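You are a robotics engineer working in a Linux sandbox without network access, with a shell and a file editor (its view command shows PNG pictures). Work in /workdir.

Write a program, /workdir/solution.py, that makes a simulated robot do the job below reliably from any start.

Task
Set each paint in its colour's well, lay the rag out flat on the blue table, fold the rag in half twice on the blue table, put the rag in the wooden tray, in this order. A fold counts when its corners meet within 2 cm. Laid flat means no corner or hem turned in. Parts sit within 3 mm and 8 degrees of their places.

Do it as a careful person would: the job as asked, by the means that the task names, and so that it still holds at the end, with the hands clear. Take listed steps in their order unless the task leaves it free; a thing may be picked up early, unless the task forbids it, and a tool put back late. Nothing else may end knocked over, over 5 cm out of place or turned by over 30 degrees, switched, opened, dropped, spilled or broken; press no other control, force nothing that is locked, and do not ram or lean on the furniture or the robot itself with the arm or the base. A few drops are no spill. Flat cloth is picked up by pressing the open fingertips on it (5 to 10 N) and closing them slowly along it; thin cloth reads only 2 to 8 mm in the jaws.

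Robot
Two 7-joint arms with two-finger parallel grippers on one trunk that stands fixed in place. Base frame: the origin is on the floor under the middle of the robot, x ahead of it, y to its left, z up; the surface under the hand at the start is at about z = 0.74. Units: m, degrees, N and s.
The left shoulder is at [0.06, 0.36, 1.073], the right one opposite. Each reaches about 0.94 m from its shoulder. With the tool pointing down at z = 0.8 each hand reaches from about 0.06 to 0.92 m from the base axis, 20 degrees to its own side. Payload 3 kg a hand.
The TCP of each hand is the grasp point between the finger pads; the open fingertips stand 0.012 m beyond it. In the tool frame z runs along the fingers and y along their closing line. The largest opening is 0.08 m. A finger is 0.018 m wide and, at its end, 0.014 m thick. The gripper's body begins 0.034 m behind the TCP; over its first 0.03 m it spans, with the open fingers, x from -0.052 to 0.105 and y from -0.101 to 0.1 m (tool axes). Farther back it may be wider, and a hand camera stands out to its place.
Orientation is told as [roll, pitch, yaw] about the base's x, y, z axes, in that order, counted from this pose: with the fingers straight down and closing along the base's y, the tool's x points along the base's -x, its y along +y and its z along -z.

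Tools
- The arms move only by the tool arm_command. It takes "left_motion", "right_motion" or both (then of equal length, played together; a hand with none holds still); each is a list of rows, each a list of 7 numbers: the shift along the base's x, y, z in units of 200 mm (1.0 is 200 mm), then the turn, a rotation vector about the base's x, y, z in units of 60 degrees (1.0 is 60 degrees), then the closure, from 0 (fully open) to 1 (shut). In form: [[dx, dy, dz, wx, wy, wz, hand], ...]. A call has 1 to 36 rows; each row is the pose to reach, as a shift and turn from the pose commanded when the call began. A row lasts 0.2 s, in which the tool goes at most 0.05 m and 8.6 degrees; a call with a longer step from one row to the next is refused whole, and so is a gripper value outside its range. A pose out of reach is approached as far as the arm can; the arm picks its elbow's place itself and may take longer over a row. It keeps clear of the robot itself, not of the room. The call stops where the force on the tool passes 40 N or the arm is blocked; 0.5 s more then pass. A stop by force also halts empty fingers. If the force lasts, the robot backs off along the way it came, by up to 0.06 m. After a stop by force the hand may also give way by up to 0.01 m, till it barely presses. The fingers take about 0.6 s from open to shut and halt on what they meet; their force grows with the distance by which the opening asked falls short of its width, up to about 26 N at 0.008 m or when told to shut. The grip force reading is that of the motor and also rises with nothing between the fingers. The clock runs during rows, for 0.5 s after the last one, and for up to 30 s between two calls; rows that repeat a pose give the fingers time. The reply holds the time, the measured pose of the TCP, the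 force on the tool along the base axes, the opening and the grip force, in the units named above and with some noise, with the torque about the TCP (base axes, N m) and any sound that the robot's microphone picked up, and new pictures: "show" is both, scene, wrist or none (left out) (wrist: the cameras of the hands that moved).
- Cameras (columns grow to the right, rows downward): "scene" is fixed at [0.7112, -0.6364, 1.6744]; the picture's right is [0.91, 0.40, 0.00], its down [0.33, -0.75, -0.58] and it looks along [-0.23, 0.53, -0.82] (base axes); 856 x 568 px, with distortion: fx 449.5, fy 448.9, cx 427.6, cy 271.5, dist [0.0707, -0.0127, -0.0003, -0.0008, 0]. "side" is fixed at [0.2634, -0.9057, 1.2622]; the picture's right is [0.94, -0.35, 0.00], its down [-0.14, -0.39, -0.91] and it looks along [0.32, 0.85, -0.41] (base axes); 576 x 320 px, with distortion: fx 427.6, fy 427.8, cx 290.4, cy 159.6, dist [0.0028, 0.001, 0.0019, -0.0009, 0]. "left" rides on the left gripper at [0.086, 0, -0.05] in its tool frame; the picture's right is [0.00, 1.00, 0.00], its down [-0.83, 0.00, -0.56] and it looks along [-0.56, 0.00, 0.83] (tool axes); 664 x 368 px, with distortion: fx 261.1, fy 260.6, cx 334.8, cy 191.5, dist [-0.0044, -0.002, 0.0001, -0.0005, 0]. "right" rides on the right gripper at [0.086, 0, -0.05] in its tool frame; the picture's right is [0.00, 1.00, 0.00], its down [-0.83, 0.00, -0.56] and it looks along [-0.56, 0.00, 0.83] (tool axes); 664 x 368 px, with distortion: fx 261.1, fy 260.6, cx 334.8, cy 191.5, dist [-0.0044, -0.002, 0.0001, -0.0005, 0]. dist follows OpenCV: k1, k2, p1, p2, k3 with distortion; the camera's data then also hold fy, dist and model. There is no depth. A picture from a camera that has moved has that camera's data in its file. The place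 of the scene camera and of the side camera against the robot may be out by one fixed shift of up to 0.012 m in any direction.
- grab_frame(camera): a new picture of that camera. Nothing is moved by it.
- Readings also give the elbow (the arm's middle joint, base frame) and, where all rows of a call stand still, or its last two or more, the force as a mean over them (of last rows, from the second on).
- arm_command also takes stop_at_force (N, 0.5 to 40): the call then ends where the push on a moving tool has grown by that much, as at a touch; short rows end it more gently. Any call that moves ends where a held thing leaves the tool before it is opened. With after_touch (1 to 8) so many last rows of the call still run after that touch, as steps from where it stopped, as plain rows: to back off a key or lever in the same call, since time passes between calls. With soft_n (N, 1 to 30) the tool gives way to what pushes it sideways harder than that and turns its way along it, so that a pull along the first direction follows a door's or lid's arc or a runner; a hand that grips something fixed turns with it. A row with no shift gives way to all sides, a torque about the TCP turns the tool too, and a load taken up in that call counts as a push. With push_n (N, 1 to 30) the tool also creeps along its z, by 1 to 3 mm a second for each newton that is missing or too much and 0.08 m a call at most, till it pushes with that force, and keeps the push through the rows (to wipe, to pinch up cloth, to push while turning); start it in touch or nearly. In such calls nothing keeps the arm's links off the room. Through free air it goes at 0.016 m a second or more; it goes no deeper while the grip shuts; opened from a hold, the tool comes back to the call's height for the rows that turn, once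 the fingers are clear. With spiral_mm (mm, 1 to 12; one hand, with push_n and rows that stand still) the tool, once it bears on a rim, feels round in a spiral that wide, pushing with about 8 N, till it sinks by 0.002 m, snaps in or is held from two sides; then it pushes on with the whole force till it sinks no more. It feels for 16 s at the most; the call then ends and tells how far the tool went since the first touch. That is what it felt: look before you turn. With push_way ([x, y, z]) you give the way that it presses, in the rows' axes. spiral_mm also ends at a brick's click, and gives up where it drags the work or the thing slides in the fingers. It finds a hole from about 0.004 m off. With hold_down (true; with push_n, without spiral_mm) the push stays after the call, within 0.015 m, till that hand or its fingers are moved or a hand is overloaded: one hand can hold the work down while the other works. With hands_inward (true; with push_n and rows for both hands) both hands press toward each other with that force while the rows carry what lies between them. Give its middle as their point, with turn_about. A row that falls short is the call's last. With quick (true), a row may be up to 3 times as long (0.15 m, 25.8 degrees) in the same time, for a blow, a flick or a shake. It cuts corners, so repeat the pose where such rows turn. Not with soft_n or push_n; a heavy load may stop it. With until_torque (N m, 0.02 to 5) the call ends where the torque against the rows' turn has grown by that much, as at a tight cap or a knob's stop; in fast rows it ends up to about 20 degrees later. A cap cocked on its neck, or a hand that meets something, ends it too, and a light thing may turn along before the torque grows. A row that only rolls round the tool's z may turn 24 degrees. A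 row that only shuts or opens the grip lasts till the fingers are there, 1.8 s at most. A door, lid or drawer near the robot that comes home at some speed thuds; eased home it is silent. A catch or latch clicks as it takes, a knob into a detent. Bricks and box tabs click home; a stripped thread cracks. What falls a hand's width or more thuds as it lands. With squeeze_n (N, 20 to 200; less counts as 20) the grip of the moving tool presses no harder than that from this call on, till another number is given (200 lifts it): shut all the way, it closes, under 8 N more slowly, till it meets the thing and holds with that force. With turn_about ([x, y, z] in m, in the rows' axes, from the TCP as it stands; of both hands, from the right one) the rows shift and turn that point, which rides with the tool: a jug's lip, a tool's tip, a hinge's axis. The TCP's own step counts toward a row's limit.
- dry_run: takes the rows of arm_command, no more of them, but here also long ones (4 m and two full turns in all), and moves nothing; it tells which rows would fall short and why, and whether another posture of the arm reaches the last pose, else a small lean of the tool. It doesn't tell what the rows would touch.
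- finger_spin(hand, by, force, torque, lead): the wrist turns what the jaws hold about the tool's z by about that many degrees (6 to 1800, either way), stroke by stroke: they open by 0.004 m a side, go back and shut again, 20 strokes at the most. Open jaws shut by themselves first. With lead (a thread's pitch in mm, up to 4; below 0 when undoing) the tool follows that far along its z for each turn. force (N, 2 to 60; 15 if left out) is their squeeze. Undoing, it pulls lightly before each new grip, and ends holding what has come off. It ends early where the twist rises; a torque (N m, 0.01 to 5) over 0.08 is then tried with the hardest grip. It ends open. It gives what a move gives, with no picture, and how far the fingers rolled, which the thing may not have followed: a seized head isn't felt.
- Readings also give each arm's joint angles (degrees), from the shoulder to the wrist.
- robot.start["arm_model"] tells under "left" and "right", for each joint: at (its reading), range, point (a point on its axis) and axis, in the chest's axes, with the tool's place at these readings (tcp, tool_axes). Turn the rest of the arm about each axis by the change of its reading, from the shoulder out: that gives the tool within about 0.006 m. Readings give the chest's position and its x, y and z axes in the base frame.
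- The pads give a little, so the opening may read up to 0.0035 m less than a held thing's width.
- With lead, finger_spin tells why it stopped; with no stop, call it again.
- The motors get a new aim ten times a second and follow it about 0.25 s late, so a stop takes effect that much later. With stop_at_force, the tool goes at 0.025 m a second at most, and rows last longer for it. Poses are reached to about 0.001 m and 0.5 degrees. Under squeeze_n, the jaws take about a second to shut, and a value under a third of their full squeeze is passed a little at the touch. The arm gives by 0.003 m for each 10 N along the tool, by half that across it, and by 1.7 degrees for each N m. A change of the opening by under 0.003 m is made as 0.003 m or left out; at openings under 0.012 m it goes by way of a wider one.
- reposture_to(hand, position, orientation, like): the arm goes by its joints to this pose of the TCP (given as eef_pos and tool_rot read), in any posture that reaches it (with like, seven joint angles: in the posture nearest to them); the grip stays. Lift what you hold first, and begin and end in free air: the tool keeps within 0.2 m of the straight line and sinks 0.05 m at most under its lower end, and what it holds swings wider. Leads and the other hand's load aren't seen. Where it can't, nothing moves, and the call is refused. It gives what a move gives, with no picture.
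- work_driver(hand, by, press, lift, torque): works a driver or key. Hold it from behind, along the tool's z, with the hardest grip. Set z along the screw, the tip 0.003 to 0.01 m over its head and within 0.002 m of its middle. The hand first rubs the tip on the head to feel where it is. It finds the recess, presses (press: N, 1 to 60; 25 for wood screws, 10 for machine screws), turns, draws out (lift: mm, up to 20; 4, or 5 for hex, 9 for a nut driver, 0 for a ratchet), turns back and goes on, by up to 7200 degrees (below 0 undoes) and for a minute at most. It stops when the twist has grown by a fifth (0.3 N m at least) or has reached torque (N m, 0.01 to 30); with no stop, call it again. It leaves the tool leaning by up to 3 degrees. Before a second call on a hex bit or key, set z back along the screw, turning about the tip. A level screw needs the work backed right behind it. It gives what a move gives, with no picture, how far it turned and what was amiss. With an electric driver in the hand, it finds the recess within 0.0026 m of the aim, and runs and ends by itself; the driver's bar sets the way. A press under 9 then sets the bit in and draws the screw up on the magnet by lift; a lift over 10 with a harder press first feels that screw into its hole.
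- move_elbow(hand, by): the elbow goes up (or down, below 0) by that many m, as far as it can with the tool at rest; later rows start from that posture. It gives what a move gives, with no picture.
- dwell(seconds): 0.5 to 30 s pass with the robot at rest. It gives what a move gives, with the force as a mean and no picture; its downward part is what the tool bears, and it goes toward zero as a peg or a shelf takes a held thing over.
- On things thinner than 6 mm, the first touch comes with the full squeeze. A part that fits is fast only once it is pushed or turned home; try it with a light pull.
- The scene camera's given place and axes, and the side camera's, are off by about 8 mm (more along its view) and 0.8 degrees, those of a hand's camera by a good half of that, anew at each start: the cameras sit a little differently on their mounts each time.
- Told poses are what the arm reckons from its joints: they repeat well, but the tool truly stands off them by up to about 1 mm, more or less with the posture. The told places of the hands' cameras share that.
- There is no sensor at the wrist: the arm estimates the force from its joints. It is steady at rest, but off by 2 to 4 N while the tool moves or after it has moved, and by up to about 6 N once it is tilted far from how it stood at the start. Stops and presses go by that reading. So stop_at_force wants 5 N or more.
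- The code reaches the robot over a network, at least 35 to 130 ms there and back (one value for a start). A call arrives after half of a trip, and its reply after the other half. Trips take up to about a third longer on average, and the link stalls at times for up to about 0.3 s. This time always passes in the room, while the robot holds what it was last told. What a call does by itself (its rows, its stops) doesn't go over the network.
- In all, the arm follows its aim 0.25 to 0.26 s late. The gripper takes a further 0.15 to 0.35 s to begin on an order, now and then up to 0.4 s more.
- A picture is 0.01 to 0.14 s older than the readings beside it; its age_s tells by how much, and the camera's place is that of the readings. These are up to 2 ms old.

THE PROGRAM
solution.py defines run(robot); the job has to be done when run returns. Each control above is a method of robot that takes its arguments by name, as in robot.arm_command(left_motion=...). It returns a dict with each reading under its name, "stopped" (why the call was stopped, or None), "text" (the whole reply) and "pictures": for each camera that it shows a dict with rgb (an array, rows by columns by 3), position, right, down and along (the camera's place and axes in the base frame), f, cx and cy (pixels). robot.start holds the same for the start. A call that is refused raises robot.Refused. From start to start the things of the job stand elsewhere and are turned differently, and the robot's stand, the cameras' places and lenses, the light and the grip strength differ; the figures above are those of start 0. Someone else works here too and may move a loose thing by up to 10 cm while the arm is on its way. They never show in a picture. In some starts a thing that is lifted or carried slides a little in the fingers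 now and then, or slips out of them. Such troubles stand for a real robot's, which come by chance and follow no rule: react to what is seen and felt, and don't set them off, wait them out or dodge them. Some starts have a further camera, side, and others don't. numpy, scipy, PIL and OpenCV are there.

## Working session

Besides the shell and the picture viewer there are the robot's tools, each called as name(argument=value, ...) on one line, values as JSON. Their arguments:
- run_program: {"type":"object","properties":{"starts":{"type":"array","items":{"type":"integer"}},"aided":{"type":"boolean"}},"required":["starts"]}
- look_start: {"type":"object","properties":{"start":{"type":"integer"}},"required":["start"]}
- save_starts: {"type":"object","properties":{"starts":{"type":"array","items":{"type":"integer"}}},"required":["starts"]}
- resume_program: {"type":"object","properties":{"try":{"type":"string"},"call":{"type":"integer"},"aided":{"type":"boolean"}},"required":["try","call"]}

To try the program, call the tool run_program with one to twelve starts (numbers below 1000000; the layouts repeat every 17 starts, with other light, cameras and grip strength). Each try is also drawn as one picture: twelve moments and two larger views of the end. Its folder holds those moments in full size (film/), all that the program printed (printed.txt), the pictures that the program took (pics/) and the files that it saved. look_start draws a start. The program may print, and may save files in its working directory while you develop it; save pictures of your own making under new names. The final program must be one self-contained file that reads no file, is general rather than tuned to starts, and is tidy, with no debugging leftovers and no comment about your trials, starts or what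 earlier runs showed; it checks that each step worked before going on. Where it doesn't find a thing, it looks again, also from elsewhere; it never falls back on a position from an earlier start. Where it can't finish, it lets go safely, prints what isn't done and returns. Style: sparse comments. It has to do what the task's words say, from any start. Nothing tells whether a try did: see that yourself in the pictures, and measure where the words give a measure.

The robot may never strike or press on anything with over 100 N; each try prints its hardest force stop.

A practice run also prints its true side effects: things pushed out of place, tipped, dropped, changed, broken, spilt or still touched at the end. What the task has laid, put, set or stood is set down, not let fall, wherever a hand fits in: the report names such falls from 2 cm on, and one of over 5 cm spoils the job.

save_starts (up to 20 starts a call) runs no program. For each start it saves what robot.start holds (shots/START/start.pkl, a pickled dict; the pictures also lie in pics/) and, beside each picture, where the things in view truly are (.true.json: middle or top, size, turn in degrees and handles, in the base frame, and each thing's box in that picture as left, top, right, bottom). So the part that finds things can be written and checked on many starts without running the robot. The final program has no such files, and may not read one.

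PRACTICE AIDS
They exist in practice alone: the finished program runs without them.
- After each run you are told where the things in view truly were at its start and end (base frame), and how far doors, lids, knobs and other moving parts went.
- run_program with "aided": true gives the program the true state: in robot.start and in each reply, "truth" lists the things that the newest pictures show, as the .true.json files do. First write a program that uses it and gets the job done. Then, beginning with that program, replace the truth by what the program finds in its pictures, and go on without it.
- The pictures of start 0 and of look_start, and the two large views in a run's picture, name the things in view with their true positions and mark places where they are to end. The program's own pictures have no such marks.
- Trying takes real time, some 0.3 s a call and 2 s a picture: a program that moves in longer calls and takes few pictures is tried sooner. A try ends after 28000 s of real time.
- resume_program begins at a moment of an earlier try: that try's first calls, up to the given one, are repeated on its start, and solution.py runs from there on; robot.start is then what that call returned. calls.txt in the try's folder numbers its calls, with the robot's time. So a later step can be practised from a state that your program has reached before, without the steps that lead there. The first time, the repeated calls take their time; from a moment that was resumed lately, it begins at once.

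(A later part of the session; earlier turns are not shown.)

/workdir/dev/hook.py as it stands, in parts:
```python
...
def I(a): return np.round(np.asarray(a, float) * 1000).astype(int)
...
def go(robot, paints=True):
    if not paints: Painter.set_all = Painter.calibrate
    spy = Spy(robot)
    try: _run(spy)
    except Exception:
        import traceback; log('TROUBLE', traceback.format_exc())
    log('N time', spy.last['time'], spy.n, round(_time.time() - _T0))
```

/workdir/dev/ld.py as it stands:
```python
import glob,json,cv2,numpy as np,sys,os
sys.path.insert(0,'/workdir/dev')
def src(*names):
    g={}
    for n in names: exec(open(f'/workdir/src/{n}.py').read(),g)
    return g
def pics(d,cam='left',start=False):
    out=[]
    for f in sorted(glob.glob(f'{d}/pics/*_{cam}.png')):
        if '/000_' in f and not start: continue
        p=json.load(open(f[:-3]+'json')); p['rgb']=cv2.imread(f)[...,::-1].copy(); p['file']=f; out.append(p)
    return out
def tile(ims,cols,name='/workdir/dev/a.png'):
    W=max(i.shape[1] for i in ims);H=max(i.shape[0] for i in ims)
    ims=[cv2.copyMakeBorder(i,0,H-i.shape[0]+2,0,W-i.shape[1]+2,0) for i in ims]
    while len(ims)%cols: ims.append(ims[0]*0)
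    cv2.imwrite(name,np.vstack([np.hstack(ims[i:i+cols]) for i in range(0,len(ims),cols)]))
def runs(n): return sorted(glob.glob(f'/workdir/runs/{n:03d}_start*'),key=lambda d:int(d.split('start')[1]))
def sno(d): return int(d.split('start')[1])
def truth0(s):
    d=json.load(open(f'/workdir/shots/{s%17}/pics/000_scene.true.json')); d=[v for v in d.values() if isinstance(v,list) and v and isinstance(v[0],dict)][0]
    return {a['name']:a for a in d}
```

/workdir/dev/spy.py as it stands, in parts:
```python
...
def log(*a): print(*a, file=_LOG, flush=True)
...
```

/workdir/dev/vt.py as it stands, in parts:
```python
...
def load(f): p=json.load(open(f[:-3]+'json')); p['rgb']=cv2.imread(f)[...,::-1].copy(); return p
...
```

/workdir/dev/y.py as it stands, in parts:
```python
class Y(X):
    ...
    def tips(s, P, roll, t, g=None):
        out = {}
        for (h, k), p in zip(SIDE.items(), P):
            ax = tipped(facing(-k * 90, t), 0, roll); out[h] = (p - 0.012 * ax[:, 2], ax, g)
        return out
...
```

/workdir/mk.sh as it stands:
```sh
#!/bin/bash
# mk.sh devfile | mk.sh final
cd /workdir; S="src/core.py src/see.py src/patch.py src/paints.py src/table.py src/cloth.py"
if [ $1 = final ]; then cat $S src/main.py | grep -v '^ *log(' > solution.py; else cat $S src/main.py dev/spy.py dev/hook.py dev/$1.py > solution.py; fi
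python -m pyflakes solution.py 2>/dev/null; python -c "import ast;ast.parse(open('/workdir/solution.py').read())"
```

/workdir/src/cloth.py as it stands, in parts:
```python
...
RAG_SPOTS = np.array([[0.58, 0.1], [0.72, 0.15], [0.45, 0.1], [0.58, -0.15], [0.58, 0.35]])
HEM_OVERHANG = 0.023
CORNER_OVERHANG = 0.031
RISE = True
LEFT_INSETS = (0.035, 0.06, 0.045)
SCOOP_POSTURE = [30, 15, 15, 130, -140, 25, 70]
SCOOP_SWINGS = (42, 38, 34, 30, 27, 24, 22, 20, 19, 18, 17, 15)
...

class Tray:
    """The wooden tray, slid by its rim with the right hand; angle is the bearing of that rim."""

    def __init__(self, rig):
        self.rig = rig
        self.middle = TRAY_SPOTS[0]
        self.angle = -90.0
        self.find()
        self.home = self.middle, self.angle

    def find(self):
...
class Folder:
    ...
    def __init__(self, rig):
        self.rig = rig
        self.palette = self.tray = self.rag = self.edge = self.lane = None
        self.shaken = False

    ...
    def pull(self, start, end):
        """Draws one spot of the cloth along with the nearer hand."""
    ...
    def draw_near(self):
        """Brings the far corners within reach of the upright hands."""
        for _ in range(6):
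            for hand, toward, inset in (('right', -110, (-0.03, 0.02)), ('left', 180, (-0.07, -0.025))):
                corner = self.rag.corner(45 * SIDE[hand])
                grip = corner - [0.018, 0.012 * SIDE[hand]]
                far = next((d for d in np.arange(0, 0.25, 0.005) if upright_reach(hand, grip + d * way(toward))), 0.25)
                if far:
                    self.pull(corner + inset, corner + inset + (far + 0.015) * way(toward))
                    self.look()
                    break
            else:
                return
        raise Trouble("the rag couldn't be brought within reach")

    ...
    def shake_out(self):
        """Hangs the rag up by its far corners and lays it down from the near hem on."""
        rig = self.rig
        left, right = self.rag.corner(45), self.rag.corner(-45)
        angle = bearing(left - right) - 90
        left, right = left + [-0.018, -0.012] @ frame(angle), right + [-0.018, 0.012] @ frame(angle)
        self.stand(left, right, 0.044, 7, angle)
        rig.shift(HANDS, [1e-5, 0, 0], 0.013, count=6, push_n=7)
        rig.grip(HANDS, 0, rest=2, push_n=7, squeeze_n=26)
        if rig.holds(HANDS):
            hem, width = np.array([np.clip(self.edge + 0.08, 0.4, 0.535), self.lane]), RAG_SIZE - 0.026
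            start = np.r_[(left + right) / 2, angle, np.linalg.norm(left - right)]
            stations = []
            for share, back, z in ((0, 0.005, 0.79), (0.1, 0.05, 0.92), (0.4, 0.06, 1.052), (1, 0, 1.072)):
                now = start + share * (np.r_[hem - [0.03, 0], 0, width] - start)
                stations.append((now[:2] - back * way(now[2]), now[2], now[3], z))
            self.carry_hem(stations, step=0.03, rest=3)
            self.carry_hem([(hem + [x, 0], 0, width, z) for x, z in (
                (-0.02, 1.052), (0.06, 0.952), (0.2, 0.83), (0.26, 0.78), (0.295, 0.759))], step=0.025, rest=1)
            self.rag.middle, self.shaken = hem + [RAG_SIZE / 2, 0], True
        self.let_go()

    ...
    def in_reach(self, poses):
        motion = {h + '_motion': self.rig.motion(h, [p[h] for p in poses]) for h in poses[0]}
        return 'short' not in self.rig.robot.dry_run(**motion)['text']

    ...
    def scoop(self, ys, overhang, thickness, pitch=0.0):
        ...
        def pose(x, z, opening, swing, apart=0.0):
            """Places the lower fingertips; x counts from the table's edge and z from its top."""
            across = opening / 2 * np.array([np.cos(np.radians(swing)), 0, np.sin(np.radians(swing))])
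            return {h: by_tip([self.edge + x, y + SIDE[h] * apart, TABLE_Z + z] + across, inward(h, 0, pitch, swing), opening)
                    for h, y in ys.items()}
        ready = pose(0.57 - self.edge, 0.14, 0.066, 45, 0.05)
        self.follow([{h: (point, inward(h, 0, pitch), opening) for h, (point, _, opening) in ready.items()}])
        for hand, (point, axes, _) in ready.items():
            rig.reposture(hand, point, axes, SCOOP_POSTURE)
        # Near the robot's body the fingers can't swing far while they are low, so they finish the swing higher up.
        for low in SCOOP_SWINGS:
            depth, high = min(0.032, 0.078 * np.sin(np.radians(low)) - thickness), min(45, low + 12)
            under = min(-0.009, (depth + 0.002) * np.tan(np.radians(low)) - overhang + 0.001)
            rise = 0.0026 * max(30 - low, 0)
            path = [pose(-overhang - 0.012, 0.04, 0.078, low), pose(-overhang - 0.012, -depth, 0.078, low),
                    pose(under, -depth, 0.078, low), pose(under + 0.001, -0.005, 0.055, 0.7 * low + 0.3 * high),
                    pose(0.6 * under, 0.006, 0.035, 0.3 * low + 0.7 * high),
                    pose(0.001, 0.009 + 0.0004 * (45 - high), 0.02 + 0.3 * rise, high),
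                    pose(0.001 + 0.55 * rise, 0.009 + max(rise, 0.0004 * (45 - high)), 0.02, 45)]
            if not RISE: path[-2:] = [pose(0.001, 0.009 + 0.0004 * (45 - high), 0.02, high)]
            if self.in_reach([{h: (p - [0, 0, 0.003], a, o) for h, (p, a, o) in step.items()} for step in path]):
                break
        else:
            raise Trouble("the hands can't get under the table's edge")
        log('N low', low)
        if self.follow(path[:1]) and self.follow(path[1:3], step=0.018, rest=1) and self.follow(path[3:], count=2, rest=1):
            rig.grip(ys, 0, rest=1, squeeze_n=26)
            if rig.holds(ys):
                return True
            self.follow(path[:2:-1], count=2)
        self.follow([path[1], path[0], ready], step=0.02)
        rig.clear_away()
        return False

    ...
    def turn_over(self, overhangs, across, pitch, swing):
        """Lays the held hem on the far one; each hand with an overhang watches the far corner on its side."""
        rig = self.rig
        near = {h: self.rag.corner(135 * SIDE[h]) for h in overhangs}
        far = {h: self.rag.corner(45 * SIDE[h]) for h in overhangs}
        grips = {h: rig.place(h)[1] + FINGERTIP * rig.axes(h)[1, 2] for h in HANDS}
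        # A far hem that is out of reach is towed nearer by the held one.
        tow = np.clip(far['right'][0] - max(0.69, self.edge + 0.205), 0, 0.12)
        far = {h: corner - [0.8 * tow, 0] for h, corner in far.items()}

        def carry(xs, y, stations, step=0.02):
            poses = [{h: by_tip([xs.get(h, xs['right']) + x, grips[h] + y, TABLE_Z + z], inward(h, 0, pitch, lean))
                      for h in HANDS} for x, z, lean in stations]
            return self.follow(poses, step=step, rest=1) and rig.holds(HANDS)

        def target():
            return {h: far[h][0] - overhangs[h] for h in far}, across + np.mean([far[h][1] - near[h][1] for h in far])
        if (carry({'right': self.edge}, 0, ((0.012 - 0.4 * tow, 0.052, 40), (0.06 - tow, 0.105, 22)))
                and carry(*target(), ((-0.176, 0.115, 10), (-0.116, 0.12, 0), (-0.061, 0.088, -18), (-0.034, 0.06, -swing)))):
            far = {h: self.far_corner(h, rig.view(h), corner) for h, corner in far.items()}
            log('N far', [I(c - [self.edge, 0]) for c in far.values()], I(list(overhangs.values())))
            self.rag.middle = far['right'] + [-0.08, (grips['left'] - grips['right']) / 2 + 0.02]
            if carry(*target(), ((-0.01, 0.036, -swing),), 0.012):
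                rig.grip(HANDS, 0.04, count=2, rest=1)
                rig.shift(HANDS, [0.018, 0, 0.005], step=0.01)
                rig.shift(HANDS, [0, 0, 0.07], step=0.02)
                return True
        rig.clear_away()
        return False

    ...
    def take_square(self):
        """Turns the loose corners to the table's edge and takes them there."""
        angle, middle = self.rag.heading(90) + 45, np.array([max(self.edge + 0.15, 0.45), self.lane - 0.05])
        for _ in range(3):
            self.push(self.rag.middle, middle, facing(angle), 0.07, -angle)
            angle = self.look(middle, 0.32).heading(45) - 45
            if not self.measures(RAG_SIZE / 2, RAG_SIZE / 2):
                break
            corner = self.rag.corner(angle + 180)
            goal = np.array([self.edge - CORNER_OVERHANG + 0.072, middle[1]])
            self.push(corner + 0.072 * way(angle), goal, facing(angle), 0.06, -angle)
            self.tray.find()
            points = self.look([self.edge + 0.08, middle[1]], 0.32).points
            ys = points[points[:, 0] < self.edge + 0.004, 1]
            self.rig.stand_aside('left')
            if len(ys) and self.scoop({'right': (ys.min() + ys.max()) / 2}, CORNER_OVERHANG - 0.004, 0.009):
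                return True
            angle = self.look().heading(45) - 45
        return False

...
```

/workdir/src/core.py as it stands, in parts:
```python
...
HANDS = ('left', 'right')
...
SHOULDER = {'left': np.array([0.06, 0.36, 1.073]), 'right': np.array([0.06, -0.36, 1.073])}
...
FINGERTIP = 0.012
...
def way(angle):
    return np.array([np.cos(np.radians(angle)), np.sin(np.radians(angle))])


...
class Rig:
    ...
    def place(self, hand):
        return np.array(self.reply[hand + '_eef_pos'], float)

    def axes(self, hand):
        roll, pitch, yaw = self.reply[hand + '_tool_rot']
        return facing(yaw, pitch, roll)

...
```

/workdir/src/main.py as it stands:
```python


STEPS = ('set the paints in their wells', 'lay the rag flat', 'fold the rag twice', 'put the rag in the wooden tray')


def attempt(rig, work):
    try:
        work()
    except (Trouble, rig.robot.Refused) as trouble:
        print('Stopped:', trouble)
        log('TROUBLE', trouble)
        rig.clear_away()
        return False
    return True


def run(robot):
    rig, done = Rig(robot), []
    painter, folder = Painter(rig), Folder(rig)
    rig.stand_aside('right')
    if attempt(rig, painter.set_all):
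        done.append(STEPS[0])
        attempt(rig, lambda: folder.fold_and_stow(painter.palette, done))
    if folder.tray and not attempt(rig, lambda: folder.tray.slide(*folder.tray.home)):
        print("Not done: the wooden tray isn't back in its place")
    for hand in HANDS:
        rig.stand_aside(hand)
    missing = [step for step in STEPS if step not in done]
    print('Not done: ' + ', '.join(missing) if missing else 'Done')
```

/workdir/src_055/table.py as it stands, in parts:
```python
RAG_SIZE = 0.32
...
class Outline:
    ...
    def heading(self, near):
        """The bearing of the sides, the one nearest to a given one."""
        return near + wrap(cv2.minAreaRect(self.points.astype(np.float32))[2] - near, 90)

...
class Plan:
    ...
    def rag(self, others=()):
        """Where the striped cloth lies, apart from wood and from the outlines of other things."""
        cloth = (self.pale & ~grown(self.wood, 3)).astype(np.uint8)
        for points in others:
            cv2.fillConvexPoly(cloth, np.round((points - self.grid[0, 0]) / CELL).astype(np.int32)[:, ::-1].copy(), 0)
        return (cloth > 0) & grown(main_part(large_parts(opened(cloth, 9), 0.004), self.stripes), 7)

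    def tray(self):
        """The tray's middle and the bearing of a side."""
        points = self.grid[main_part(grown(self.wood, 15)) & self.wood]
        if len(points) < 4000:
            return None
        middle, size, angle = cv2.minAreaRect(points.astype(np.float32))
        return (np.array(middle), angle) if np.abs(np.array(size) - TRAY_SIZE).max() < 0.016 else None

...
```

```bash
cd /workdir && python - <<'EOF'
import re
p='src/cloth.py'; s=open(p).read()
s=s.replace("CORNER_OVERHANG = 0.031\nRISE = True\n","CORNER_OVERHANG = 0.031\n")
old=s[s.index("        # Near the robot's body the fingers can't swing far"):s.index("            if self.in_reach([{h: (p - [0, 0, 0.003]")]
new='''        # The nearer the edge is to the robot's body, the less the fingers can swing and the shallower they reach.
        for low in SCOOP_SWINGS:
            depth, high = min(0.032, 0.078 * np.sin(np.radians(low)) - thickness), min(45, low + 12)
            under = min(-0.009, (depth + 0.002) * np.tan(np.radians(low)) - overhang + 0.001)
            path = [pose(-overhang - 0.012, 0.04, 0.078, low), pose(-overhang - 0.012, -depth, 0.078, low),
                    pose(under, -depth, 0.078, low), pose(under + 0.001, -0.005, 0.055, 0.7 * low + 0.3 * high),
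                    pose(0.6 * under, 0.006, 0.035, 0.3 * low + 0.7 * high),
                    pose(0.001, 0.009 + 0.0004 * (45 - high), 0.02, high)]
'''
s=s.replace(old,new)
s=s.replace("        log('N low', low)\n","        log('N low', low)\n        self.scoop_depth = depth\n")
s=s.replace("self.palette = self.tray = self.rag = self.edge = self.lane = None","self.palette = self.tray = self.rag = self.edge = self.lane = self.scoop_depth = None")
s=s.replace('''        angle, middle = self.rag.heading(90) + 45, np.array([max(self.edge + 0.15, 0.45), self.lane - 0.05])
''','''        angle, middle = self.rag.heading(90) + 45, np.array([max(self.edge + 0.15, 0.45), self.lane - 0.05])
        overhang = min(CORNER_OVERHANG, self.scoop_depth + 0.007)
''')
s=s.replace("self.edge - CORNER_OVERHANG + 0.072","self.edge - overhang + 0.072").replace("CORNER_OVERHANG - 0.004, 0.009)","overhang - 0.004, 0.009)")
s=s.replace('''        grips = {h: rig.place(h)[1] + FINGERTIP * rig.axes(h)[1, 2] for h in HANDS}
''','''        tips = {h: rig.place(h) + FINGERTIP * rig.axes(h)[:, 2] for h in HANDS}
        grips = {h: tip[1] for h, tip in tips.items()}
        raised = tips['right'][2] - GRIP_Z
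        log('N raised', I(raised))
''')
s=s.replace("far[h][0] - overhangs[h] for h in far}","far[h][0] - overhangs[h] + raised for h in far}")
s=s.replace("HEM_OVERHANG = 0.023\n","HEM_OVERHANG = 0.023\nGRIP_Z = 0.756\n")
s=s.replace('''        self.find()
        self.home = self.middle, self.angle
''','''        self.home = None
        self.find()
''')
s=s.replace('''            self.find()
            if np.linalg.norm(self.middle - goal) < 0.02''','''            self.find()
            self.home = self.home or (self.middle, self.angle)
            if np.linalg.norm(self.middle - goal) < 0.02''')
open(p,'w').write(s)
p='src/main.py'; s=open(p).read()
s=s.replace("if folder.tray and not attempt","if folder.tray and folder.tray.home and not attempt")
open(p,'w').write(s)
EOF
grep -n "raised\|scoop_depth\|home" src/cloth.py src/main.py; grep -h -B3 -A3 "^N shut_first" runs/058_start*/log.txt | grep -E "^    [lr] " | head
```

```text
src/cloth.py:34:        self.home = None
src/cloth.py:59:            self.home = self.home or (self.middle, self.angle)
src/cloth.py:81:        self.palette = self.tray = self.rag = self.edge = self.lane = self.scoop_depth = None
src/cloth.py:301:        self.scoop_depth = depth
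src/cloth.py:334:        raised = tips['right'][2] - GRIP_Z
src/cloth.py:335:        log('N raised', I(raised))
src/cloth.py:346:            return {h: far[h][0] - overhangs[h] + raised for h in far}, across + np.mean([far[h][1] - near[h][1] for h in far])
src/cloth.py:403:        overhang = min(CORNER_OVERHANG, self.scoop_depth + 0.007)
src/main.py:24:    if folder.tray and folder.tray.home and not attempt(rig, lambda: folder.tray.slide(*folder.tray.home)):
    l [0.2959, 0.1271, 0.7656] [44.9, 0.0, -90.1] F=[2.5, -0.6, -0.2] gap=0.0019 gf=24.2 q=[44, 17, 12, 161, -121, 46, 84]
    r [0.2951, -0.145, 0.7656] [-45.1, 0.0, 89.9] F=[0.4, -1.6, 0.2] gap=0.0019 gf=24.7 q=[35, 16, 18, 163, -124, 48, 85]
    l [0.3449, 0.1292, 0.7644] [44.6, -0.2, -90.1] F=[-2.9, 0.0, -1.7] gap=0.002 gf=23.6 q=[38, 18, 9, 156, -128, 43, 82]
    r [0.3447, -0.1449, 0.7643] [-45.1, 0.1, 90.1] F=[0.8, 1.9, 2.6] gap=0.002 gf=23.7 q=[30, 18, 15, 158, -130, 46, 81]
    l [0.3953, 0.1257, 0.7645] [45.1, -0.1, -90.4] F=[-2.2, -2.9, -0.8] gap=0.0018 gf=25.3 q=[34, 21, 6, 150, -132, 40, 79]
    r [0.3952, -0.1477, 0.7647] [-45.0, -0.1, 90.0] F=[-0.7, -1.4, 2.9] gap=0.0021 gf=24.8 q=[26, 20, 11, 153, -136, 42, 79]
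    l [0.395, 0.1348, 0.7649] [45.3, 0.3, -89.8] F=[2.1, -0.7, 1.9] gap=0.002 gf=21.6 q=[33, 21, 6, 151, -132, 41, 79]
    r [0.3949, -0.1382, 0.7647] [-44.8, 0.2, 89.7] F=[-1.2, 0.7, -1.3] gap=0.002 gf=21.4 q=[27, 21, 12, 152, -133, 42, 78]
    l [0.4501, 0.4199, 1.0001] [-0.1, -0.2, -60.1] F=[0.1, -0.7, 0.2] gap=0.0796 gf=0.1 q=[-3, -21, -6, 152, -3, 49, -67]
    r [0.45, -0.4202, 0.9999] [-0.3, 0.2, 60.0] F=[0.3, -0.1, 0.1] gap=0.08 gf=0.1 q=[-5, -21, -4, 152, -2, 49, -67]
```

```bash
cd /workdir && python - <<'EOF'
p='src/cloth.py'; s=open(p).read()
old='''                if far:
                    self.pull(corner + inset, corner + inset + (far + 0.015) * way(toward))
'''
new='''                if far:
                    spot = min(np.linspace(corner + inset, self.rag.middle, 10), key=beyond_reach)
                    self.pull(spot, spot + (far + 0.015) * way(toward))
'''
assert old in s; s=s.replace(old,new)
old='''class Tray:'''
new='''def beyond_reach(spot):
    """How far a spot lies past what either hand can touch when it leans."""
    return max(min(np.linalg.norm(spot - SHOULDER[hand][:2]) for hand in HANDS) - LEANING_REACH, 0)


class Tray:'''
s=s.replace(old,new,1)
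s=s.replace("HEM_OVERHANG = 0.023\n","LEANING_REACH = 0.845\nHEM_OVERHANG = 0.023\n",1)
old="np.clip(self.edge + 0.08, 0.4, 0.535)"
new="max(np.clip(self.edge + 0.08, 0.4, 0.535), self.edge + 0.035)"
assert old in s
s=s.replace("            hem, width = np.array([np.clip(self.edge + 0.08, 0.4, 0.535), self.lane]), RAG_SIZE - 0.026\n",
"            hem = np.array([max(np.clip(self.edge + 0.08, 0.4, 0.535), self.edge + 0.035), self.lane])\n            width = RAG_SIZE - 0.026\n")
open(p,'w').write(s)
EOF
cat > dev/r3.py <<'EOF'

def run(robot): go(robot)
EOF
./mk.sh r3; python dev/fake.py | tail -3
python - <<'EOF'
import json,glob,numpy as np
for s in range(17):
    f=glob.glob(f'/workdir/shots/{s}/**/*scene*.true.json',recursive=True)
    if not f: print(s,'none'); continue
    T=json.load(open(f[0])); T=T if isinstance(T,list) else T.get('things',T)
    o=[str(s)]
    for t in T:
        if t['name']=='rag':
            c=np.array(t.get('own_corners') or t.get('corners'))[:,:2]
            o.append('rag '+' '.join('%.2f,%.2f'%tuple(p) for p in c)); o.append('reach %.2f'%max(min(np.hypot(p[0]-.06,p[1]-y) for y in (.36,-.36)) for p in c))
        if t['name'] in('wooden tray','palette'): o.append(t['name'][:4]+' %.2f,%.2f %d'%(*t['centre'][:2],t['yaw']))
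    print(' | '.join(o))
EOF
```

```text
N time 0.0 198 10
Done
198 calls
0 | rag 0.43,0.29 0.43,0.12 0.71,0.07 0.70,0.28 | reach 0.71 | wood 0.55,-0.08 -62
1 | rag 0.38,0.29 0.38,0.12 0.66,0.07 0.65,0.28 | reach 0.66 | wood 0.50,-0.04 -96
2 | rag 0.57,0.20 0.58,0.02 0.86,-0.03 0.85,0.19 | reach 0.87 | wood 0.78,-0.14 -116
3 | rag 0.53,0.29 0.53,0.12 0.81,0.07 0.80,0.28 | reach 0.81 | wood 0.72,-0.06 -87
4 | rag 0.53,0.39 0.53,0.22 0.81,0.17 0.80,0.39 | reach 0.78 | wood 0.63,0.04 -120
5 | rag 0.53,0.29 0.53,0.12 0.81,0.07 0.80,0.29 | reach 0.81 | wood 0.67,-0.06 -94
6 | rag 0.33,0.24 0.33,0.07 0.61,0.02 0.60,0.23 | reach 0.65 | wood 0.51,-0.15 -74
7 | rag 0.43,0.19 0.43,0.02 0.71,-0.03 0.70,0.19 | reach 0.73 | wood 0.59,-0.16 -114
8 | rag 0.43,0.24 0.43,0.07 0.70,0.04 0.70,0.24 | reach 0.72 | wood 0.58,-0.08 -81
9 | rag 0.48,0.24 0.48,0.07 0.76,0.02 0.75,0.23 | reach 0.78 | wood 0.62,-0.12 -122
10 | rag 0.43,0.34 0.43,0.17 0.71,0.12 0.70,0.34 | reach 0.70 | wood 0.64,-0.05 -86
11 | rag 0.42,0.24 0.43,0.07 0.71,0.02 0.70,0.24 | reach 0.74 | wood 0.48,-0.17 -91
12 | rag 0.53,0.34 0.53,0.17 0.81,0.12 0.80,0.34 | reach 0.79 | wood 0.75,-0.06 -97
13 | rag 0.43,0.19 0.43,0.02 0.71,-0.03 0.70,0.18 | reach 0.73 | wood 0.64,-0.18 -96
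14 | rag 0.43,0.34 0.43,0.17 0.70,0.12 0.70,0.34 | reach 0.69 | wood 0.54,0.02 -88
15 | rag 0.48,0.24 0.48,0.07 0.75,0.02 0.75,0.24 | reach 0.77 | wood 0.64,-0.10 -63
16 | rag 0.48,0.34 0.48,0.17 0.75,0.12 0.75,0.34 | reach 0.73 | wood 0.59,0.03 -67
```

run_program(starts=[210,227,244,261,204,205,206,207,208,209,211,212], aided=true)

```text
start 210: the program ran to its end; ended at 544 s after 324 calls; force stops 0; side effects: none; picture: runs/059_start210/film.png
truly, at the start (base frame, m): enamel palette middle [0.499, 0.372, 0.745], turned 59.0 degrees; paint pan middle [0.314, 0.455, 0.751], turned -86.0 degrees; paint pan middle [0.32, 0.362, 0.751], turned -81.0 degrees; paint pan middle [0.307, 0.548, 0.751], turned -91.0 degrees; paint pan middle [0.31, 0.501, 0.751], turned -81.0 degrees; paint pan middle [0.317, 0.409, 0.751], turned -91.0 degrees; rag middle [0.467, 0.144, 0.75], its own corners [[0.325, 0.244, 0.741], [0.329, 0.07, 0.744], [0.614, 0.023, 0.741], [0.604, 0.236, 0.741]], 59% lying open; blue table top [0.595, 0.14, 0.74], turned 90.0 degrees; cloth tray top [0.512, -0.154, 0.745], turned -74.0 degrees; wooden tray middle [0.512, -0.154, 0.755], turned -74.0 degrees
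truly, at the end (base frame, m): enamel palette middle [0.5, 0.373, 0.745], turned 59.0 degrees; paint pan middle [0.448, 0.304, 0.752], turned -121.0 degrees; paint pan middle [0.469, 0.34, 0.752], turned -120.0 degrees; paint pan middle [0.491, 0.378, 0.752], turned -121.0 degrees; paint pan middle [0.513, 0.415, 0.752], turned -121.0 degrees; paint pan middle [0.536, 0.452, 0.752], turned -121.0 degrees; rag middle [0.518, -0.157, 0.751], its own corners [[0.472, -0.252, 0.763], [0.467, -0.247, 0.761], [0.458, -0.243, 0.76], [0.477, -0.245, 0.746]], 27% lying open; blue table top [0.595, 0.14, 0.74], turned 90.0 degrees; cloth tray top [0.515, -0.149, 0.745], turned -74.0 degrees; grey paint tray middle [0.314, 0.455, 0.745], turned -86.0 degrees; wooden tray middle [0.515, -0.149, 0.755], turned -74.0 degrees
Done

start 227: the program ran to its end; ended at 522 s after 327 calls; force stops 0; side effects: none; picture: runs/059_start227/film.png
truly, at the start (base frame, m): enamel palette middle [0.499, 0.372, 0.745], turned 59.0 degrees; paint pan middle [0.314, 0.455, 0.751], turned -86.0 degrees; paint pan middle [0.32, 0.362, 0.751], turned -81.0 degrees; paint pan middle [0.307, 0.548, 0.751], turned -91.0 degrees; paint pan middle [0.31, 0.501, 0.751], turned -81.0 degrees; paint pan middle [0.317, 0.409, 0.751], turned -91.0 degrees; rag middle [0.467, 0.144, 0.75], its own corners [[0.325, 0.244, 0.741], [0.329, 0.07, 0.744], [0.614, 0.023, 0.741], [0.604, 0.236, 0.741]], 59% lying open; blue table top [0.595, 0.14, 0.74], turned 90.0 degrees; cloth tray top [0.512, -0.154, 0.745], turned -74.0 degrees; wooden tray middle [0.512, -0.154, 0.755], turned -74.0 degrees; grey paint tray middle [0.314, 0.455, 0.745], turned -86.0 degrees
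truly, at the end (base frame, m): enamel palette middle [0.498, 0.371, 0.745], turned 59.0 degrees; paint pan middle [0.445, 0.302, 0.752], turned -121.0 degrees; paint pan middle [0.467, 0.339, 0.752], turned -121.0 degrees; paint pan middle [0.489, 0.377, 0.752], turned -120.0 degrees; paint pan middle [0.511, 0.414, 0.752], turned -121.0 degrees; paint pan middle [0.533, 0.451, 0.752], turned -121.0 degrees; rag middle [0.516, -0.162, 0.75], its own corners [[0.474, -0.257, 0.763], [0.46, -0.25, 0.759], [0.454, -0.249, 0.762], [0.472, -0.247, 0.746]], 28% lying open; blue table top [0.595, 0.14, 0.74], turned 90.0 degrees; cloth tray top [0.514, -0.158, 0.745], turned -74.0 degrees; grey paint tray middle [0.314, 0.455, 0.745], turned -86.0 degrees; wooden tray middle [0.514, -0.158, 0.755], turned -74.0 degrees
Done

start 244: the program ran to its end; ended at 523 s after 325 calls; force stops 0; side effects: none; picture: runs/059_start244/film.png
truly, at the start (base frame, m): enamel palette middle [0.499, 0.372, 0.745], turned 59.0 degrees; paint pan middle [0.314, 0.455, 0.751], turned -86.0 degrees; paint pan middle [0.321, 0.362, 0.751], turned -81.0 degrees; paint pan middle [0.307, 0.547, 0.751], turned -91.0 degrees; paint pan middle [0.31, 0.501, 0.751], turned -81.0 degrees; paint pan middle [0.317, 0.408, 0.751], turned -91.0 degrees; rag middle [0.467, 0.144, 0.75], its own corners [[0.326, 0.244, 0.741], [0.329, 0.07, 0.744], [0.614, 0.023, 0.741], [0.604, 0.235, 0.741]], 59% lying open; blue table top [0.595, 0.14, 0.74], turned 90.0 degrees; cloth tray top [0.512, -0.154, 0.745], turned -74.0 degrees; wooden tray middle [0.512, -0.154, 0.755], turned -74.0 degrees; grey paint tray middle [0.314, 0.455, 0.745], turned -86.0 degrees
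truly, at the end (base frame, m): enamel palette middle [0.499, 0.371, 0.745], turned 59.0 degrees; paint pan middle [0.447, 0.303, 0.752], turned -121.0 degrees; paint pan middle [0.469, 0.339, 0.752], turned -121.0 degrees; paint pan middle [0.491, 0.377, 0.752], turned -121.0 degrees; paint pan middle [0.512, 0.414, 0.752], turned -121.0 degrees; paint pan middle [0.534, 0.451, 0.752], turned -121.0 degrees; rag middle [0.512, -0.15, 0.751], its own corners [[0.471, -0.246, 0.759], [0.471, -0.242, 0.759], [0.452, -0.239, 0.757], [0.469, -0.241, 0.746]], 28% lying open; blue table top [0.595, 0.14, 0.74], turned 90.0 degrees; cloth tray top [0.512, -0.149, 0.745], turned -74.0 degrees; grey paint tray middle [0.314, 0.455, 0.745], turned -86.0 degrees; wooden tray middle [0.512, -0.149, 0.755], turned -74.0 degrees
Done

start 261: the program ran to its end; ended at 538 s after 326 calls; force stops 0; side effects: none; picture: runs/059_start261/film.png
truly, at the start (base frame, m): enamel palette middle [0.499, 0.372, 0.745], turned 59.0 degrees; paint pan middle [0.314, 0.455, 0.751], turned -86.0 degrees; paint pan middle [0.32, 0.362, 0.751], turned -81.0 degrees; paint pan middle [0.307, 0.548, 0.751], turned -91.0 degrees; paint pan middle [0.31, 0.501, 0.751], turned -81.0 degrees; paint pan middle [0.317, 0.409, 0.751], turned -91.0 degrees; rag middle [0.467, 0.144, 0.75], its own corners [[0.325, 0.244, 0.741], [0.329, 0.07, 0.744], [0.614, 0.023, 0.741], [0.604, 0.236, 0.741]], 59% lying open; blue table top [0.595, 0.14, 0.74], turned 90.0 degrees; cloth tray top [0.512, -0.154, 0.745], turned -74.0 degrees; wooden tray middle [0.512, -0.154, 0.755], turned -74.0 degrees
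truly, at the end (base frame, m): enamel palette middle [0.499, 0.373, 0.745], turned 59.0 degrees; paint pan middle [0.446, 0.304, 0.752], turned -120.0 degrees; paint pan middle [0.468, 0.34, 0.752], turned -120.0 degrees; paint pan middle [0.49, 0.378, 0.752], turned -120.0 degrees; paint pan middle [0.512, 0.415, 0.752], turned -121.0 degrees; paint pan middle [0.535, 0.452, 0.752], turned -120.0 degrees; rag middle [0.506, -0.15, 0.75], its own corners [[0.461, -0.248, 0.762], [0.454, -0.242, 0.76], [0.446, -0.236, 0.76], [0.464, -0.237, 0.746]], 27% lying open; blue table top [0.595, 0.14, 0.74], turned 90.0 degrees; cloth tray top [0.505, -0.15, 0.745], turned -74.0 degrees; grey paint tray middle [0.314, 0.455, 0.745], turned -86.0 degrees; wooden tray middle [0.505, -0.15, 0.755], turned -74.0 degrees
Done

start 204: the program ran to its end; ended at 688 s after 385 calls; force stops 0; side effects: none; picture: runs/059_start204/film.png
truly, at the start (base frame, m): enamel palette middle [0.623, 0.586, 0.745], turned 150.0 degrees; paint pan middle [0.438, 0.526, 0.751], turned -86.0 degrees; paint pan middle [0.444, 0.433, 0.751], turned -81.0 degrees; paint pan middle [0.431, 0.619, 0.751], turned -91.0 degrees; paint pan middle [0.434, 0.572, 0.751], turned -81.0 degrees; paint pan middle [0.441, 0.48, 0.751], turned -91.0 degrees; rag middle [0.567, 0.194, 0.751], its own corners [[0.426, 0.294, 0.741], [0.43, 0.12, 0.744], [0.711, 0.072, 0.741], [0.704, 0.285, 0.741]], 58% lying open; blue table top [0.695, 0.19, 0.74], turned 90.0 degrees; cloth tray top [0.554, -0.078, 0.745], turned -62.0 degrees; wooden tray middle [0.554, -0.078, 0.755], turned -62.0 degrees; grey paint tray middle [0.438, 0.526, 0.745], turned -86.0 degrees
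truly, at the end (base frame, m): enamel palette middle [0.621, 0.587, 0.745], turned 150.0 degrees; paint pan middle [0.691, 0.535, 0.752], turned -30.0 degrees; paint pan middle [0.653, 0.557, 0.752], turned -30.0 degrees; paint pan middle [0.616, 0.578, 0.752], turned -30.0 degrees; paint pan middle [0.579, 0.599, 0.752], turned -30.0 degrees; paint pan middle [0.542, 0.62, 0.752], turned -30.0 degrees; rag middle [0.556, -0.079, 0.75], its own corners [[0.531, -0.185, 0.748], [0.519, -0.18, 0.75], [0.517, -0.178, 0.758], [0.525, -0.181, 0.746]], 27% lying open; blue table top [0.695, 0.19, 0.74], turned 90.0 degrees; cloth tray top [0.558, -0.073, 0.745], turned -62.0 degrees; grey paint tray middle [0.438, 0.526, 0.745], turned -86.0 degrees; wooden tray middle [0.558, -0.073, 0.755], turned -62.0 degrees
Done

start 205: the program ran to its end; ended at 537 s after 307 calls; force stops 0; side effects: none; picture: runs/059_start205/film.png
truly, at the start (base frame, m): enamel palette middle [0.578, 0.441, 0.745], turned -78.0 degrees; paint pan middle [0.404, 0.49, 0.751], turned -69.0 degrees; paint pan middle [0.437, 0.404, 0.751], turned -64.0 degrees; paint pan middle [0.371, 0.577, 0.751], turned -74.0 degrees; paint pan middle [0.387, 0.534, 0.751], turned -64.0 degrees; paint pan middle [0.421, 0.447, 0.751], turned -74.0 degrees; rag middle [0.517, 0.194, 0.751], its own corners [[0.376, 0.294, 0.741], [0.38, 0.12, 0.744], [0.659, 0.072, 0.741], [0.654, 0.285, 0.741]], 57% lying open; blue table top [0.645, 0.19, 0.74], turned 90.0 degrees; cloth tray top [0.501, -0.035, 0.745], turned -96.0 degrees; wooden tray middle [0.501, -0.035, 0.755], turned -96.0 degrees; grey paint tray middle [0.404, 0.49, 0.745], turned -69.0 degrees
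truly, at the end (base frame, m): enamel palette middle [0.578, 0.441, 0.745], turned -78.0 degrees; paint pan middle [0.569, 0.527, 0.752], turned -77.0 degrees; paint pan middle [0.578, 0.485, 0.752], turned -78.0 degrees; paint pan middle [0.587, 0.443, 0.752], turned -78.0 degrees; paint pan middle [0.597, 0.401, 0.752], turned -77.0 degrees; paint pan middle [0.606, 0.36, 0.752], turned -77.0 degrees; rag middle [0.489, -0.044, 0.751], its own corners [[0.405, -0.112, 0.748], [0.407, -0.113, 0.753], [0.407, -0.109, 0.759], [0.4, -0.107, 0.746]], 27% lying open; blue table top [0.645, 0.19, 0.74], turned 90.0 degrees; cloth tray top [0.495, -0.036, 0.745], turned -97.0 degrees; grey paint tray middle [0.406, 0.492, 0.745], turned -68.0 degrees
Done

start 206: the program ran to its end; ended at 545 s after 313 calls; force stops 0; side effects: none; picture: runs/059_start206/film.png
truly, at the start (base frame, m): enamel palette middle [0.778, 0.439, 0.745], turned 165.0 degrees; paint pan middle [0.573, 0.366, 0.751], turned -85.0 degrees; paint pan middle [0.582, 0.273, 0.751], turned -80.0 degrees; paint pan middle [0.564, 0.458, 0.751], turned -90.0 degrees; paint pan middle [0.569, 0.412, 0.751], turned -80.0 degrees; paint pan middle [0.577, 0.319, 0.751], turned -90.0 degrees; rag middle [0.717, 0.095, 0.752], its own corners [[0.575, 0.194, 0.741], [0.58, 0.019, 0.744], [0.859, -0.027, 0.741], [0.854, 0.185, 0.741]], 57% lying open; blue table top [0.845, 0.09, 0.74], turned 90.0 degrees; cloth tray top [0.777, -0.135, 0.745], turned -116.0 degrees; grey paint tray middle [0.573, 0.366, 0.745], turned -85.0 degrees; wooden tray middle [0.777, -0.135, 0.755], turned -116.0 degrees
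truly, at the end (base frame, m): enamel palette middle [0.778, 0.439, 0.745], turned 165.0 degrees; paint pan middle [0.859, 0.407, 0.752], turned -14.0 degrees; paint pan middle [0.818, 0.418, 0.752], turned -15.0 degrees; paint pan middle [0.776, 0.43, 0.752], turned -15.0 degrees; paint pan middle [0.734, 0.441, 0.752], turned -14.0 degrees; paint pan middle [0.693, 0.452, 0.752], turned -15.0 degrees; rag middle [0.765, -0.135, 0.75], its own corners [[0.662, -0.176, 0.748], [0.667, -0.175, 0.751], [0.666, -0.17, 0.758], [0.665, -0.171, 0.746]], 27% lying open; blue table top [0.845, 0.09, 0.74], turned 90.0 degrees; cloth tray top [0.781, -0.13, 0.745], turned -115.0 degrees; grey paint tray middle [0.573, 0.366, 0.745], turned -85.0 degrees
Done

start 207: the program ran to its end; ended at 570 s after 307 calls; force stops 0; side effects: none; picture: runs/059_start207/film.png
truly, at the start (base frame, m): enamel palette middle [0.725, 0.496, 0.745], turned 147.0 degrees; paint pan middle [0.518, 0.484, 0.751], turned -90.0 degrees; paint pan middle [0.518, 0.391, 0.751], turned -85.0 degrees; paint pan middle [0.518, 0.577, 0.751], turned -95.0 degrees; paint pan middle [0.518, 0.53, 0.751], turned -85.0 degrees; paint pan middle [0.518, 0.438, 0.751], turned -95.0 degrees; rag middle [0.667, 0.194, 0.75], its own corners [[0.526, 0.294, 0.741], [0.529, 0.12, 0.744], [0.814, 0.073, 0.741], [0.804, 0.285, 0.741]], 59% lying open; blue table top [0.795, 0.19, 0.74], turned 90.0 degrees; cloth tray top [0.716, -0.063, 0.745], turned -87.0 degrees; wooden tray middle [0.716, -0.063, 0.755], turned -87.0 degrees; grey paint tray middle [0.518, 0.484, 0.745], turned -90.0 degrees
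truly, at the end (base frame, m): enamel palette middle [0.725, 0.496, 0.745], turned 147.0 degrees; paint pan middle [0.793, 0.442, 0.752], turned -33.0 degrees; paint pan middle [0.756, 0.465, 0.752], turned -33.0 degrees; paint pan middle [0.72, 0.488, 0.752], turned -33.0 degrees; paint pan middle [0.684, 0.511, 0.752], turned -33.0 degrees; paint pan middle [0.648, 0.534, 0.752], turned -33.0 degrees; rag middle [0.7, -0.069, 0.754], its own corners [[0.643, -0.157, 0.748], [0.643, -0.153, 0.751], [0.639, -0.151, 0.754], [0.643, -0.154, 0.746]], 26% lying open; blue table top [0.795, 0.19, 0.74], turned 90.0 degrees; cloth tray top [0.708, -0.061, 0.745], turned -87.0 degrees; grey paint tray middle [0.518, 0.484, 0.745], turned -90.0 degrees
Done

start 208: the program ran to its end; ended at 567 s after 311 calls; force stops 0; side effects: none; picture: runs/059_start208/film.png
truly, at the start (base frame, m): enamel palette middle [0.721, 0.623, 0.745], turned 96.0 degrees; paint pan middle [0.531, 0.595, 0.751], turned -88.0 degrees; paint pan middle [0.535, 0.502, 0.751], turned -83.0 degrees; paint pan middle [0.527, 0.688, 0.751], turned -93.0 degrees; paint pan middle [0.529, 0.641, 0.751], turned -83.0 degrees; paint pan middle [0.533, 0.549, 0.751], turned -93.0 degrees; rag middle [0.667, 0.294, 0.75], its own corners [[0.525, 0.394, 0.741], [0.529, 0.22, 0.744], [0.814, 0.173, 0.741], [0.804, 0.386, 0.741]], 59% lying open; blue table top [0.795, 0.29, 0.74], turned 90.0 degrees; cloth tray top [0.633, 0.043, 0.745], turned -120.0 degrees; wooden tray middle [0.633, 0.043, 0.755], turned -120.0 degrees; grey paint tray middle [0.531, 0.595, 0.745], turned -88.0 degrees
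truly, at the end (base frame, m): enamel palette middle [0.718, 0.621, 0.745], turned 95.0 degrees; paint pan middle [0.715, 0.534, 0.752], turned -85.0 degrees; paint pan middle [0.712, 0.577, 0.752], turned -85.0 degrees; paint pan middle [0.708, 0.62, 0.752], turned -85.0 degrees; paint pan middle [0.705, 0.662, 0.752], turned -85.0 degrees; paint pan middle [0.7, 0.706, 0.752], turned -84.0 degrees; rag middle [0.622, 0.038, 0.75], its own corners [[0.518, 0.007, 0.747], [0.517, 0.01, 0.751], [0.517, 0.014, 0.757], [0.52, 0.011, 0.746]], 27% lying open; blue table top [0.795, 0.29, 0.74], turned 90.0 degrees; cloth tray top [0.63, 0.043, 0.745], turned -120.0 degrees; grey paint tray middle [0.533, 0.595, 0.745], turned -88.0 degrees
Done

start 209: the program ran to its end; ended at 628 s after 352 calls; force stops 0; side effects: none; picture: runs/059_start209/film.png
truly, at the start (base frame, m): enamel palette middle [0.686, 0.438, 0.745], turned 100.0 degrees; paint pan middle [0.531, 0.524, 0.751], turned -98.0 degrees; paint pan middle [0.518, 0.432, 0.751], turned -93.0 degrees; paint pan middle [0.544, 0.616, 0.751], turned -103.0 degrees; paint pan middle [0.537, 0.57, 0.751], turned -93.0 degrees; paint pan middle [0.525, 0.478, 0.751], turned -103.0 degrees; rag middle [0.667, 0.194, 0.75], its own corners [[0.525, 0.294, 0.741], [0.529, 0.12, 0.744], [0.814, 0.073, 0.741], [0.804, 0.286, 0.741]], 59% lying open; blue table top [0.795, 0.19, 0.74], turned 90.0 degrees; cloth tray top [0.665, -0.062, 0.745], turned -94.0 degrees; wooden tray middle [0.665, -0.062, 0.755], turned -94.0 degrees; grey paint tray middle [0.531, 0.524, 0.745], turned -98.0 degrees
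truly, at the end (base frame, m): enamel palette middle [0.684, 0.437, 0.745], turned 100.0 degrees; paint pan middle [0.689, 0.351, 0.752], turned -80.0 degrees; paint pan middle [0.682, 0.394, 0.752], turned -80.0 degrees; paint pan middle [0.675, 0.436, 0.752], turned -80.0 degrees; paint pan middle [0.667, 0.478, 0.752], turned -80.0 degrees; paint pan middle [0.66, 0.52, 0.752], turned -80.0 degrees; rag middle [0.667, -0.067, 0.75], its own corners [[0.58, -0.14, 0.749], [0.586, -0.141, 0.75], [0.583, -0.131, 0.757], [0.589, -0.136, 0.746]], 28% lying open; blue table top [0.795, 0.19, 0.74], turned 90.0 degrees; cloth tray top [0.67, -0.062, 0.745], turned -94.0 degrees; grey paint tray middle [0.531, 0.524, 0.745], turned -98.0 degrees
Done

start 211: the program ran to its end; ended at 535 s after 297 calls; force stops 0; side effects: none; picture: runs/059_start211/film.png
truly, at the start (base frame, m): enamel palette middle [0.63, 0.363, 0.745], turned -29.0 degrees; paint pan middle [0.429, 0.368, 0.751], turned -81.0 degrees; paint pan middle [0.444, 0.276, 0.751], turned -76.0 degrees; paint pan middle [0.414, 0.459, 0.751], turned -86.0 degrees; paint pan middle [0.421, 0.414, 0.751], turned -76.0 degrees; paint pan middle [0.437, 0.322, 0.751], turned -86.0 degrees; rag middle [0.567, 0.094, 0.751], its own corners [[0.426, 0.194, 0.741], [0.43, 0.02, 0.744], [0.714, -0.027, 0.741], [0.704, 0.186, 0.741]], 58% lying open; blue table top [0.695, 0.09, 0.74], turned 90.0 degrees; cloth tray top [0.587, -0.157, 0.745], turned -114.0 degrees; wooden tray middle [0.587, -0.157, 0.755], turned -114.0 degrees; grey paint tray middle [0.429, 0.368, 0.745], turned -81.0 degrees
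truly, at the end (base frame, m): enamel palette middle [0.63, 0.364, 0.745], turned -30.0 degrees; paint pan middle [0.561, 0.415, 0.752], turned -30.0 degrees; paint pan middle [0.598, 0.393, 0.752], turned -30.0 degrees; paint pan middle [0.635, 0.372, 0.752], turned -30.0 degrees; paint pan middle [0.672, 0.351, 0.752], turned -30.0 degrees; paint pan middle [0.709, 0.329, 0.752], turned -31.0 degrees; rag middle [0.58, -0.168, 0.751], its own corners [[0.477, -0.203, 0.75], [0.478, -0.201, 0.752], [0.478, -0.194, 0.759], [0.477, -0.199, 0.746]], 27% lying open; blue table top [0.695, 0.09, 0.74], turned 90.0 degrees; cloth tray top [0.59, -0.161, 0.745], turned -115.0 degrees; grey paint tray middle [0.429, 0.368, 0.745], turned -81.0 degrees; wooden tray middle [0.59, -0.161, 0.755], turned -115.0 degrees
Done

start 212: the program ran to its end; ended at 537 s after 301 calls; force stops 0; side effects: none; picture: runs/059_start212/film.png
truly, at the start (base frame, m): enamel palette middle [0.585, 0.395, 0.745], turned -96.0 degrees; paint pan middle [0.461, 0.417, 0.751], turned -96.0 degrees; paint pan middle [0.45, 0.324, 0.751], turned -91.0 degrees; paint pan middle [0.471, 0.509, 0.751], turned -101.0 degrees; paint pan middle [0.466, 0.463, 0.751], turned -91.0 degrees; paint pan middle [0.456, 0.37, 0.751], turned -101.0 degrees; rag middle [0.567, 0.145, 0.752], its own corners [[0.426, 0.244, 0.741], [0.43, 0.07, 0.744], [0.705, 0.035, 0.769], [0.703, 0.236, 0.741]], 55% lying open; blue table top [0.695, 0.14, 0.74], turned 90.0 degrees; cloth tray top [0.582, -0.078, 0.745], turned -81.0 degrees; grey paint tray middle [0.461, 0.417, 0.745], turned -96.0 degrees; wooden tray middle [0.582, -0.078, 0.755], turned -81.0 degrees
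truly, at the end (base frame, m): enamel palette middle [0.584, 0.396, 0.745], turned -96.0 degrees; paint pan middle [0.604, 0.48, 0.752], turned -96.0 degrees; paint pan middle [0.599, 0.437, 0.752], turned -96.0 degrees; paint pan middle [0.595, 0.395, 0.752], turned -97.0 degrees; paint pan middle [0.59, 0.352, 0.752], turned -97.0 degrees; paint pan middle [0.585, 0.309, 0.752], turned -96.0 degrees; rag middle [0.581, -0.084, 0.754], its own corners [[0.51, -0.167, 0.755], [0.535, -0.175, 0.749], [0.529, -0.171, 0.752], [0.512, -0.166, 0.746]], 27% lying open; blue table top [0.695, 0.14, 0.74], turned 90.0 degrees; cloth tray top [0.583, -0.077, 0.745], turned -81.0 degrees; grey paint tray middle [0.461, 0.417, 0.745], turned -96.0 degrees; wooden tray middle [0.583, -0.077, 0.755], turned -81.0 degrees
Done
```

```bash
cd /workdir/dev && python res.py 59
```

```text
204 P5/5 e345 F1 -6,3,9 2,3,1 | F2 3,7,1 0,-1,4 -2,0,13 =14 | T 2,7,2 2,-6,4 0,-8,12 =18 t688/987
205 P5/5 e295 s30 F1 -4,4,3 0,0,2 s34 | F2 4,5,2 8,2,7 4,2,14 =14 s30 | T -2,7,2 -2,9,7 -4,6,14 =16 t536/837
206 P5/5 e495 F1 -2,3,1 -2,1,4 | F2 4,1,1 3,-1,5 0,-3,11 =11 | T 4,2,2 0,4,6 -1,-1,12 =12 t544/812
207 P5/5 e446 F1 0,2,6 -3,3,2 | F2 2,1,4 3,2,5 1,0,11 =11 | T 2,2,2 0,0,6 0,-5,9 =10 t569/850
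208 P5/5 e446 F1 -3,5,2 0,3,2 | F2 3,3,1 5,0,5 3,-2,10 =10 | T 3,3,1 3,0,5 2,-3,11 =12 t566/837
209 P7/15 e445 F1 4,0,4 -5,0,2 | F2 0,-5,2 10,2,4 2,-2,11 =12 | T 9,-2,3 6,2,5 2,-6,12 =13 t628/926
210 P5/5 e246 s18 F1 0,1,6 -2,2,2 s18 | F2 2,1,6 2,1,8 -5,-2,11 =12 s20 | T 8,0,17 6,-7,15 7,-16,14 =23 t544/854
211 P5/5 e345 F1 -2,1,11 -1,-1,2 | F2 2,1,6 3,0,9 -2,-3,13 =13 | T 2,3,4 0,1,6 -1,-4,12 =12 t535/802
212 P5/5 e346 {STOP row 6 (left hand): the held thing left the tool; the commanded pose is now the measur} F1 2,5,11 -5,-4,4 | F2 4,-1,12 19,15,4 13,12,11 =24 | T 2,0,8 -6,23,4 -5,14,7 =25 t536/806
227 P5/5 e245 s18 F1 -9,1,13 -2,4,4 s18 | F2 3,9,4 -3,2,4 -5,-2,10 =14 s20 | T 7,7,17 7,-9,14 9,-14,17 =24 t521/815
244 P5/5 e245 s18 F1 -11,-4,14 -9,1,6 s18 | F2 -2,11,6 4,14,6 -4,5,9 =15 s20 | T 3,4,13 0,2,13 7,-14,12 =19 t523/836
261 P5/5 e245 s18 F1 -7,-1,8 -4,4,4 s18 | F2 0,6,4 -2,3,5 -11,0,9 =14 s20 | T 10,3,17 9,-5,15 9,-14,15 =23 t538/849
```

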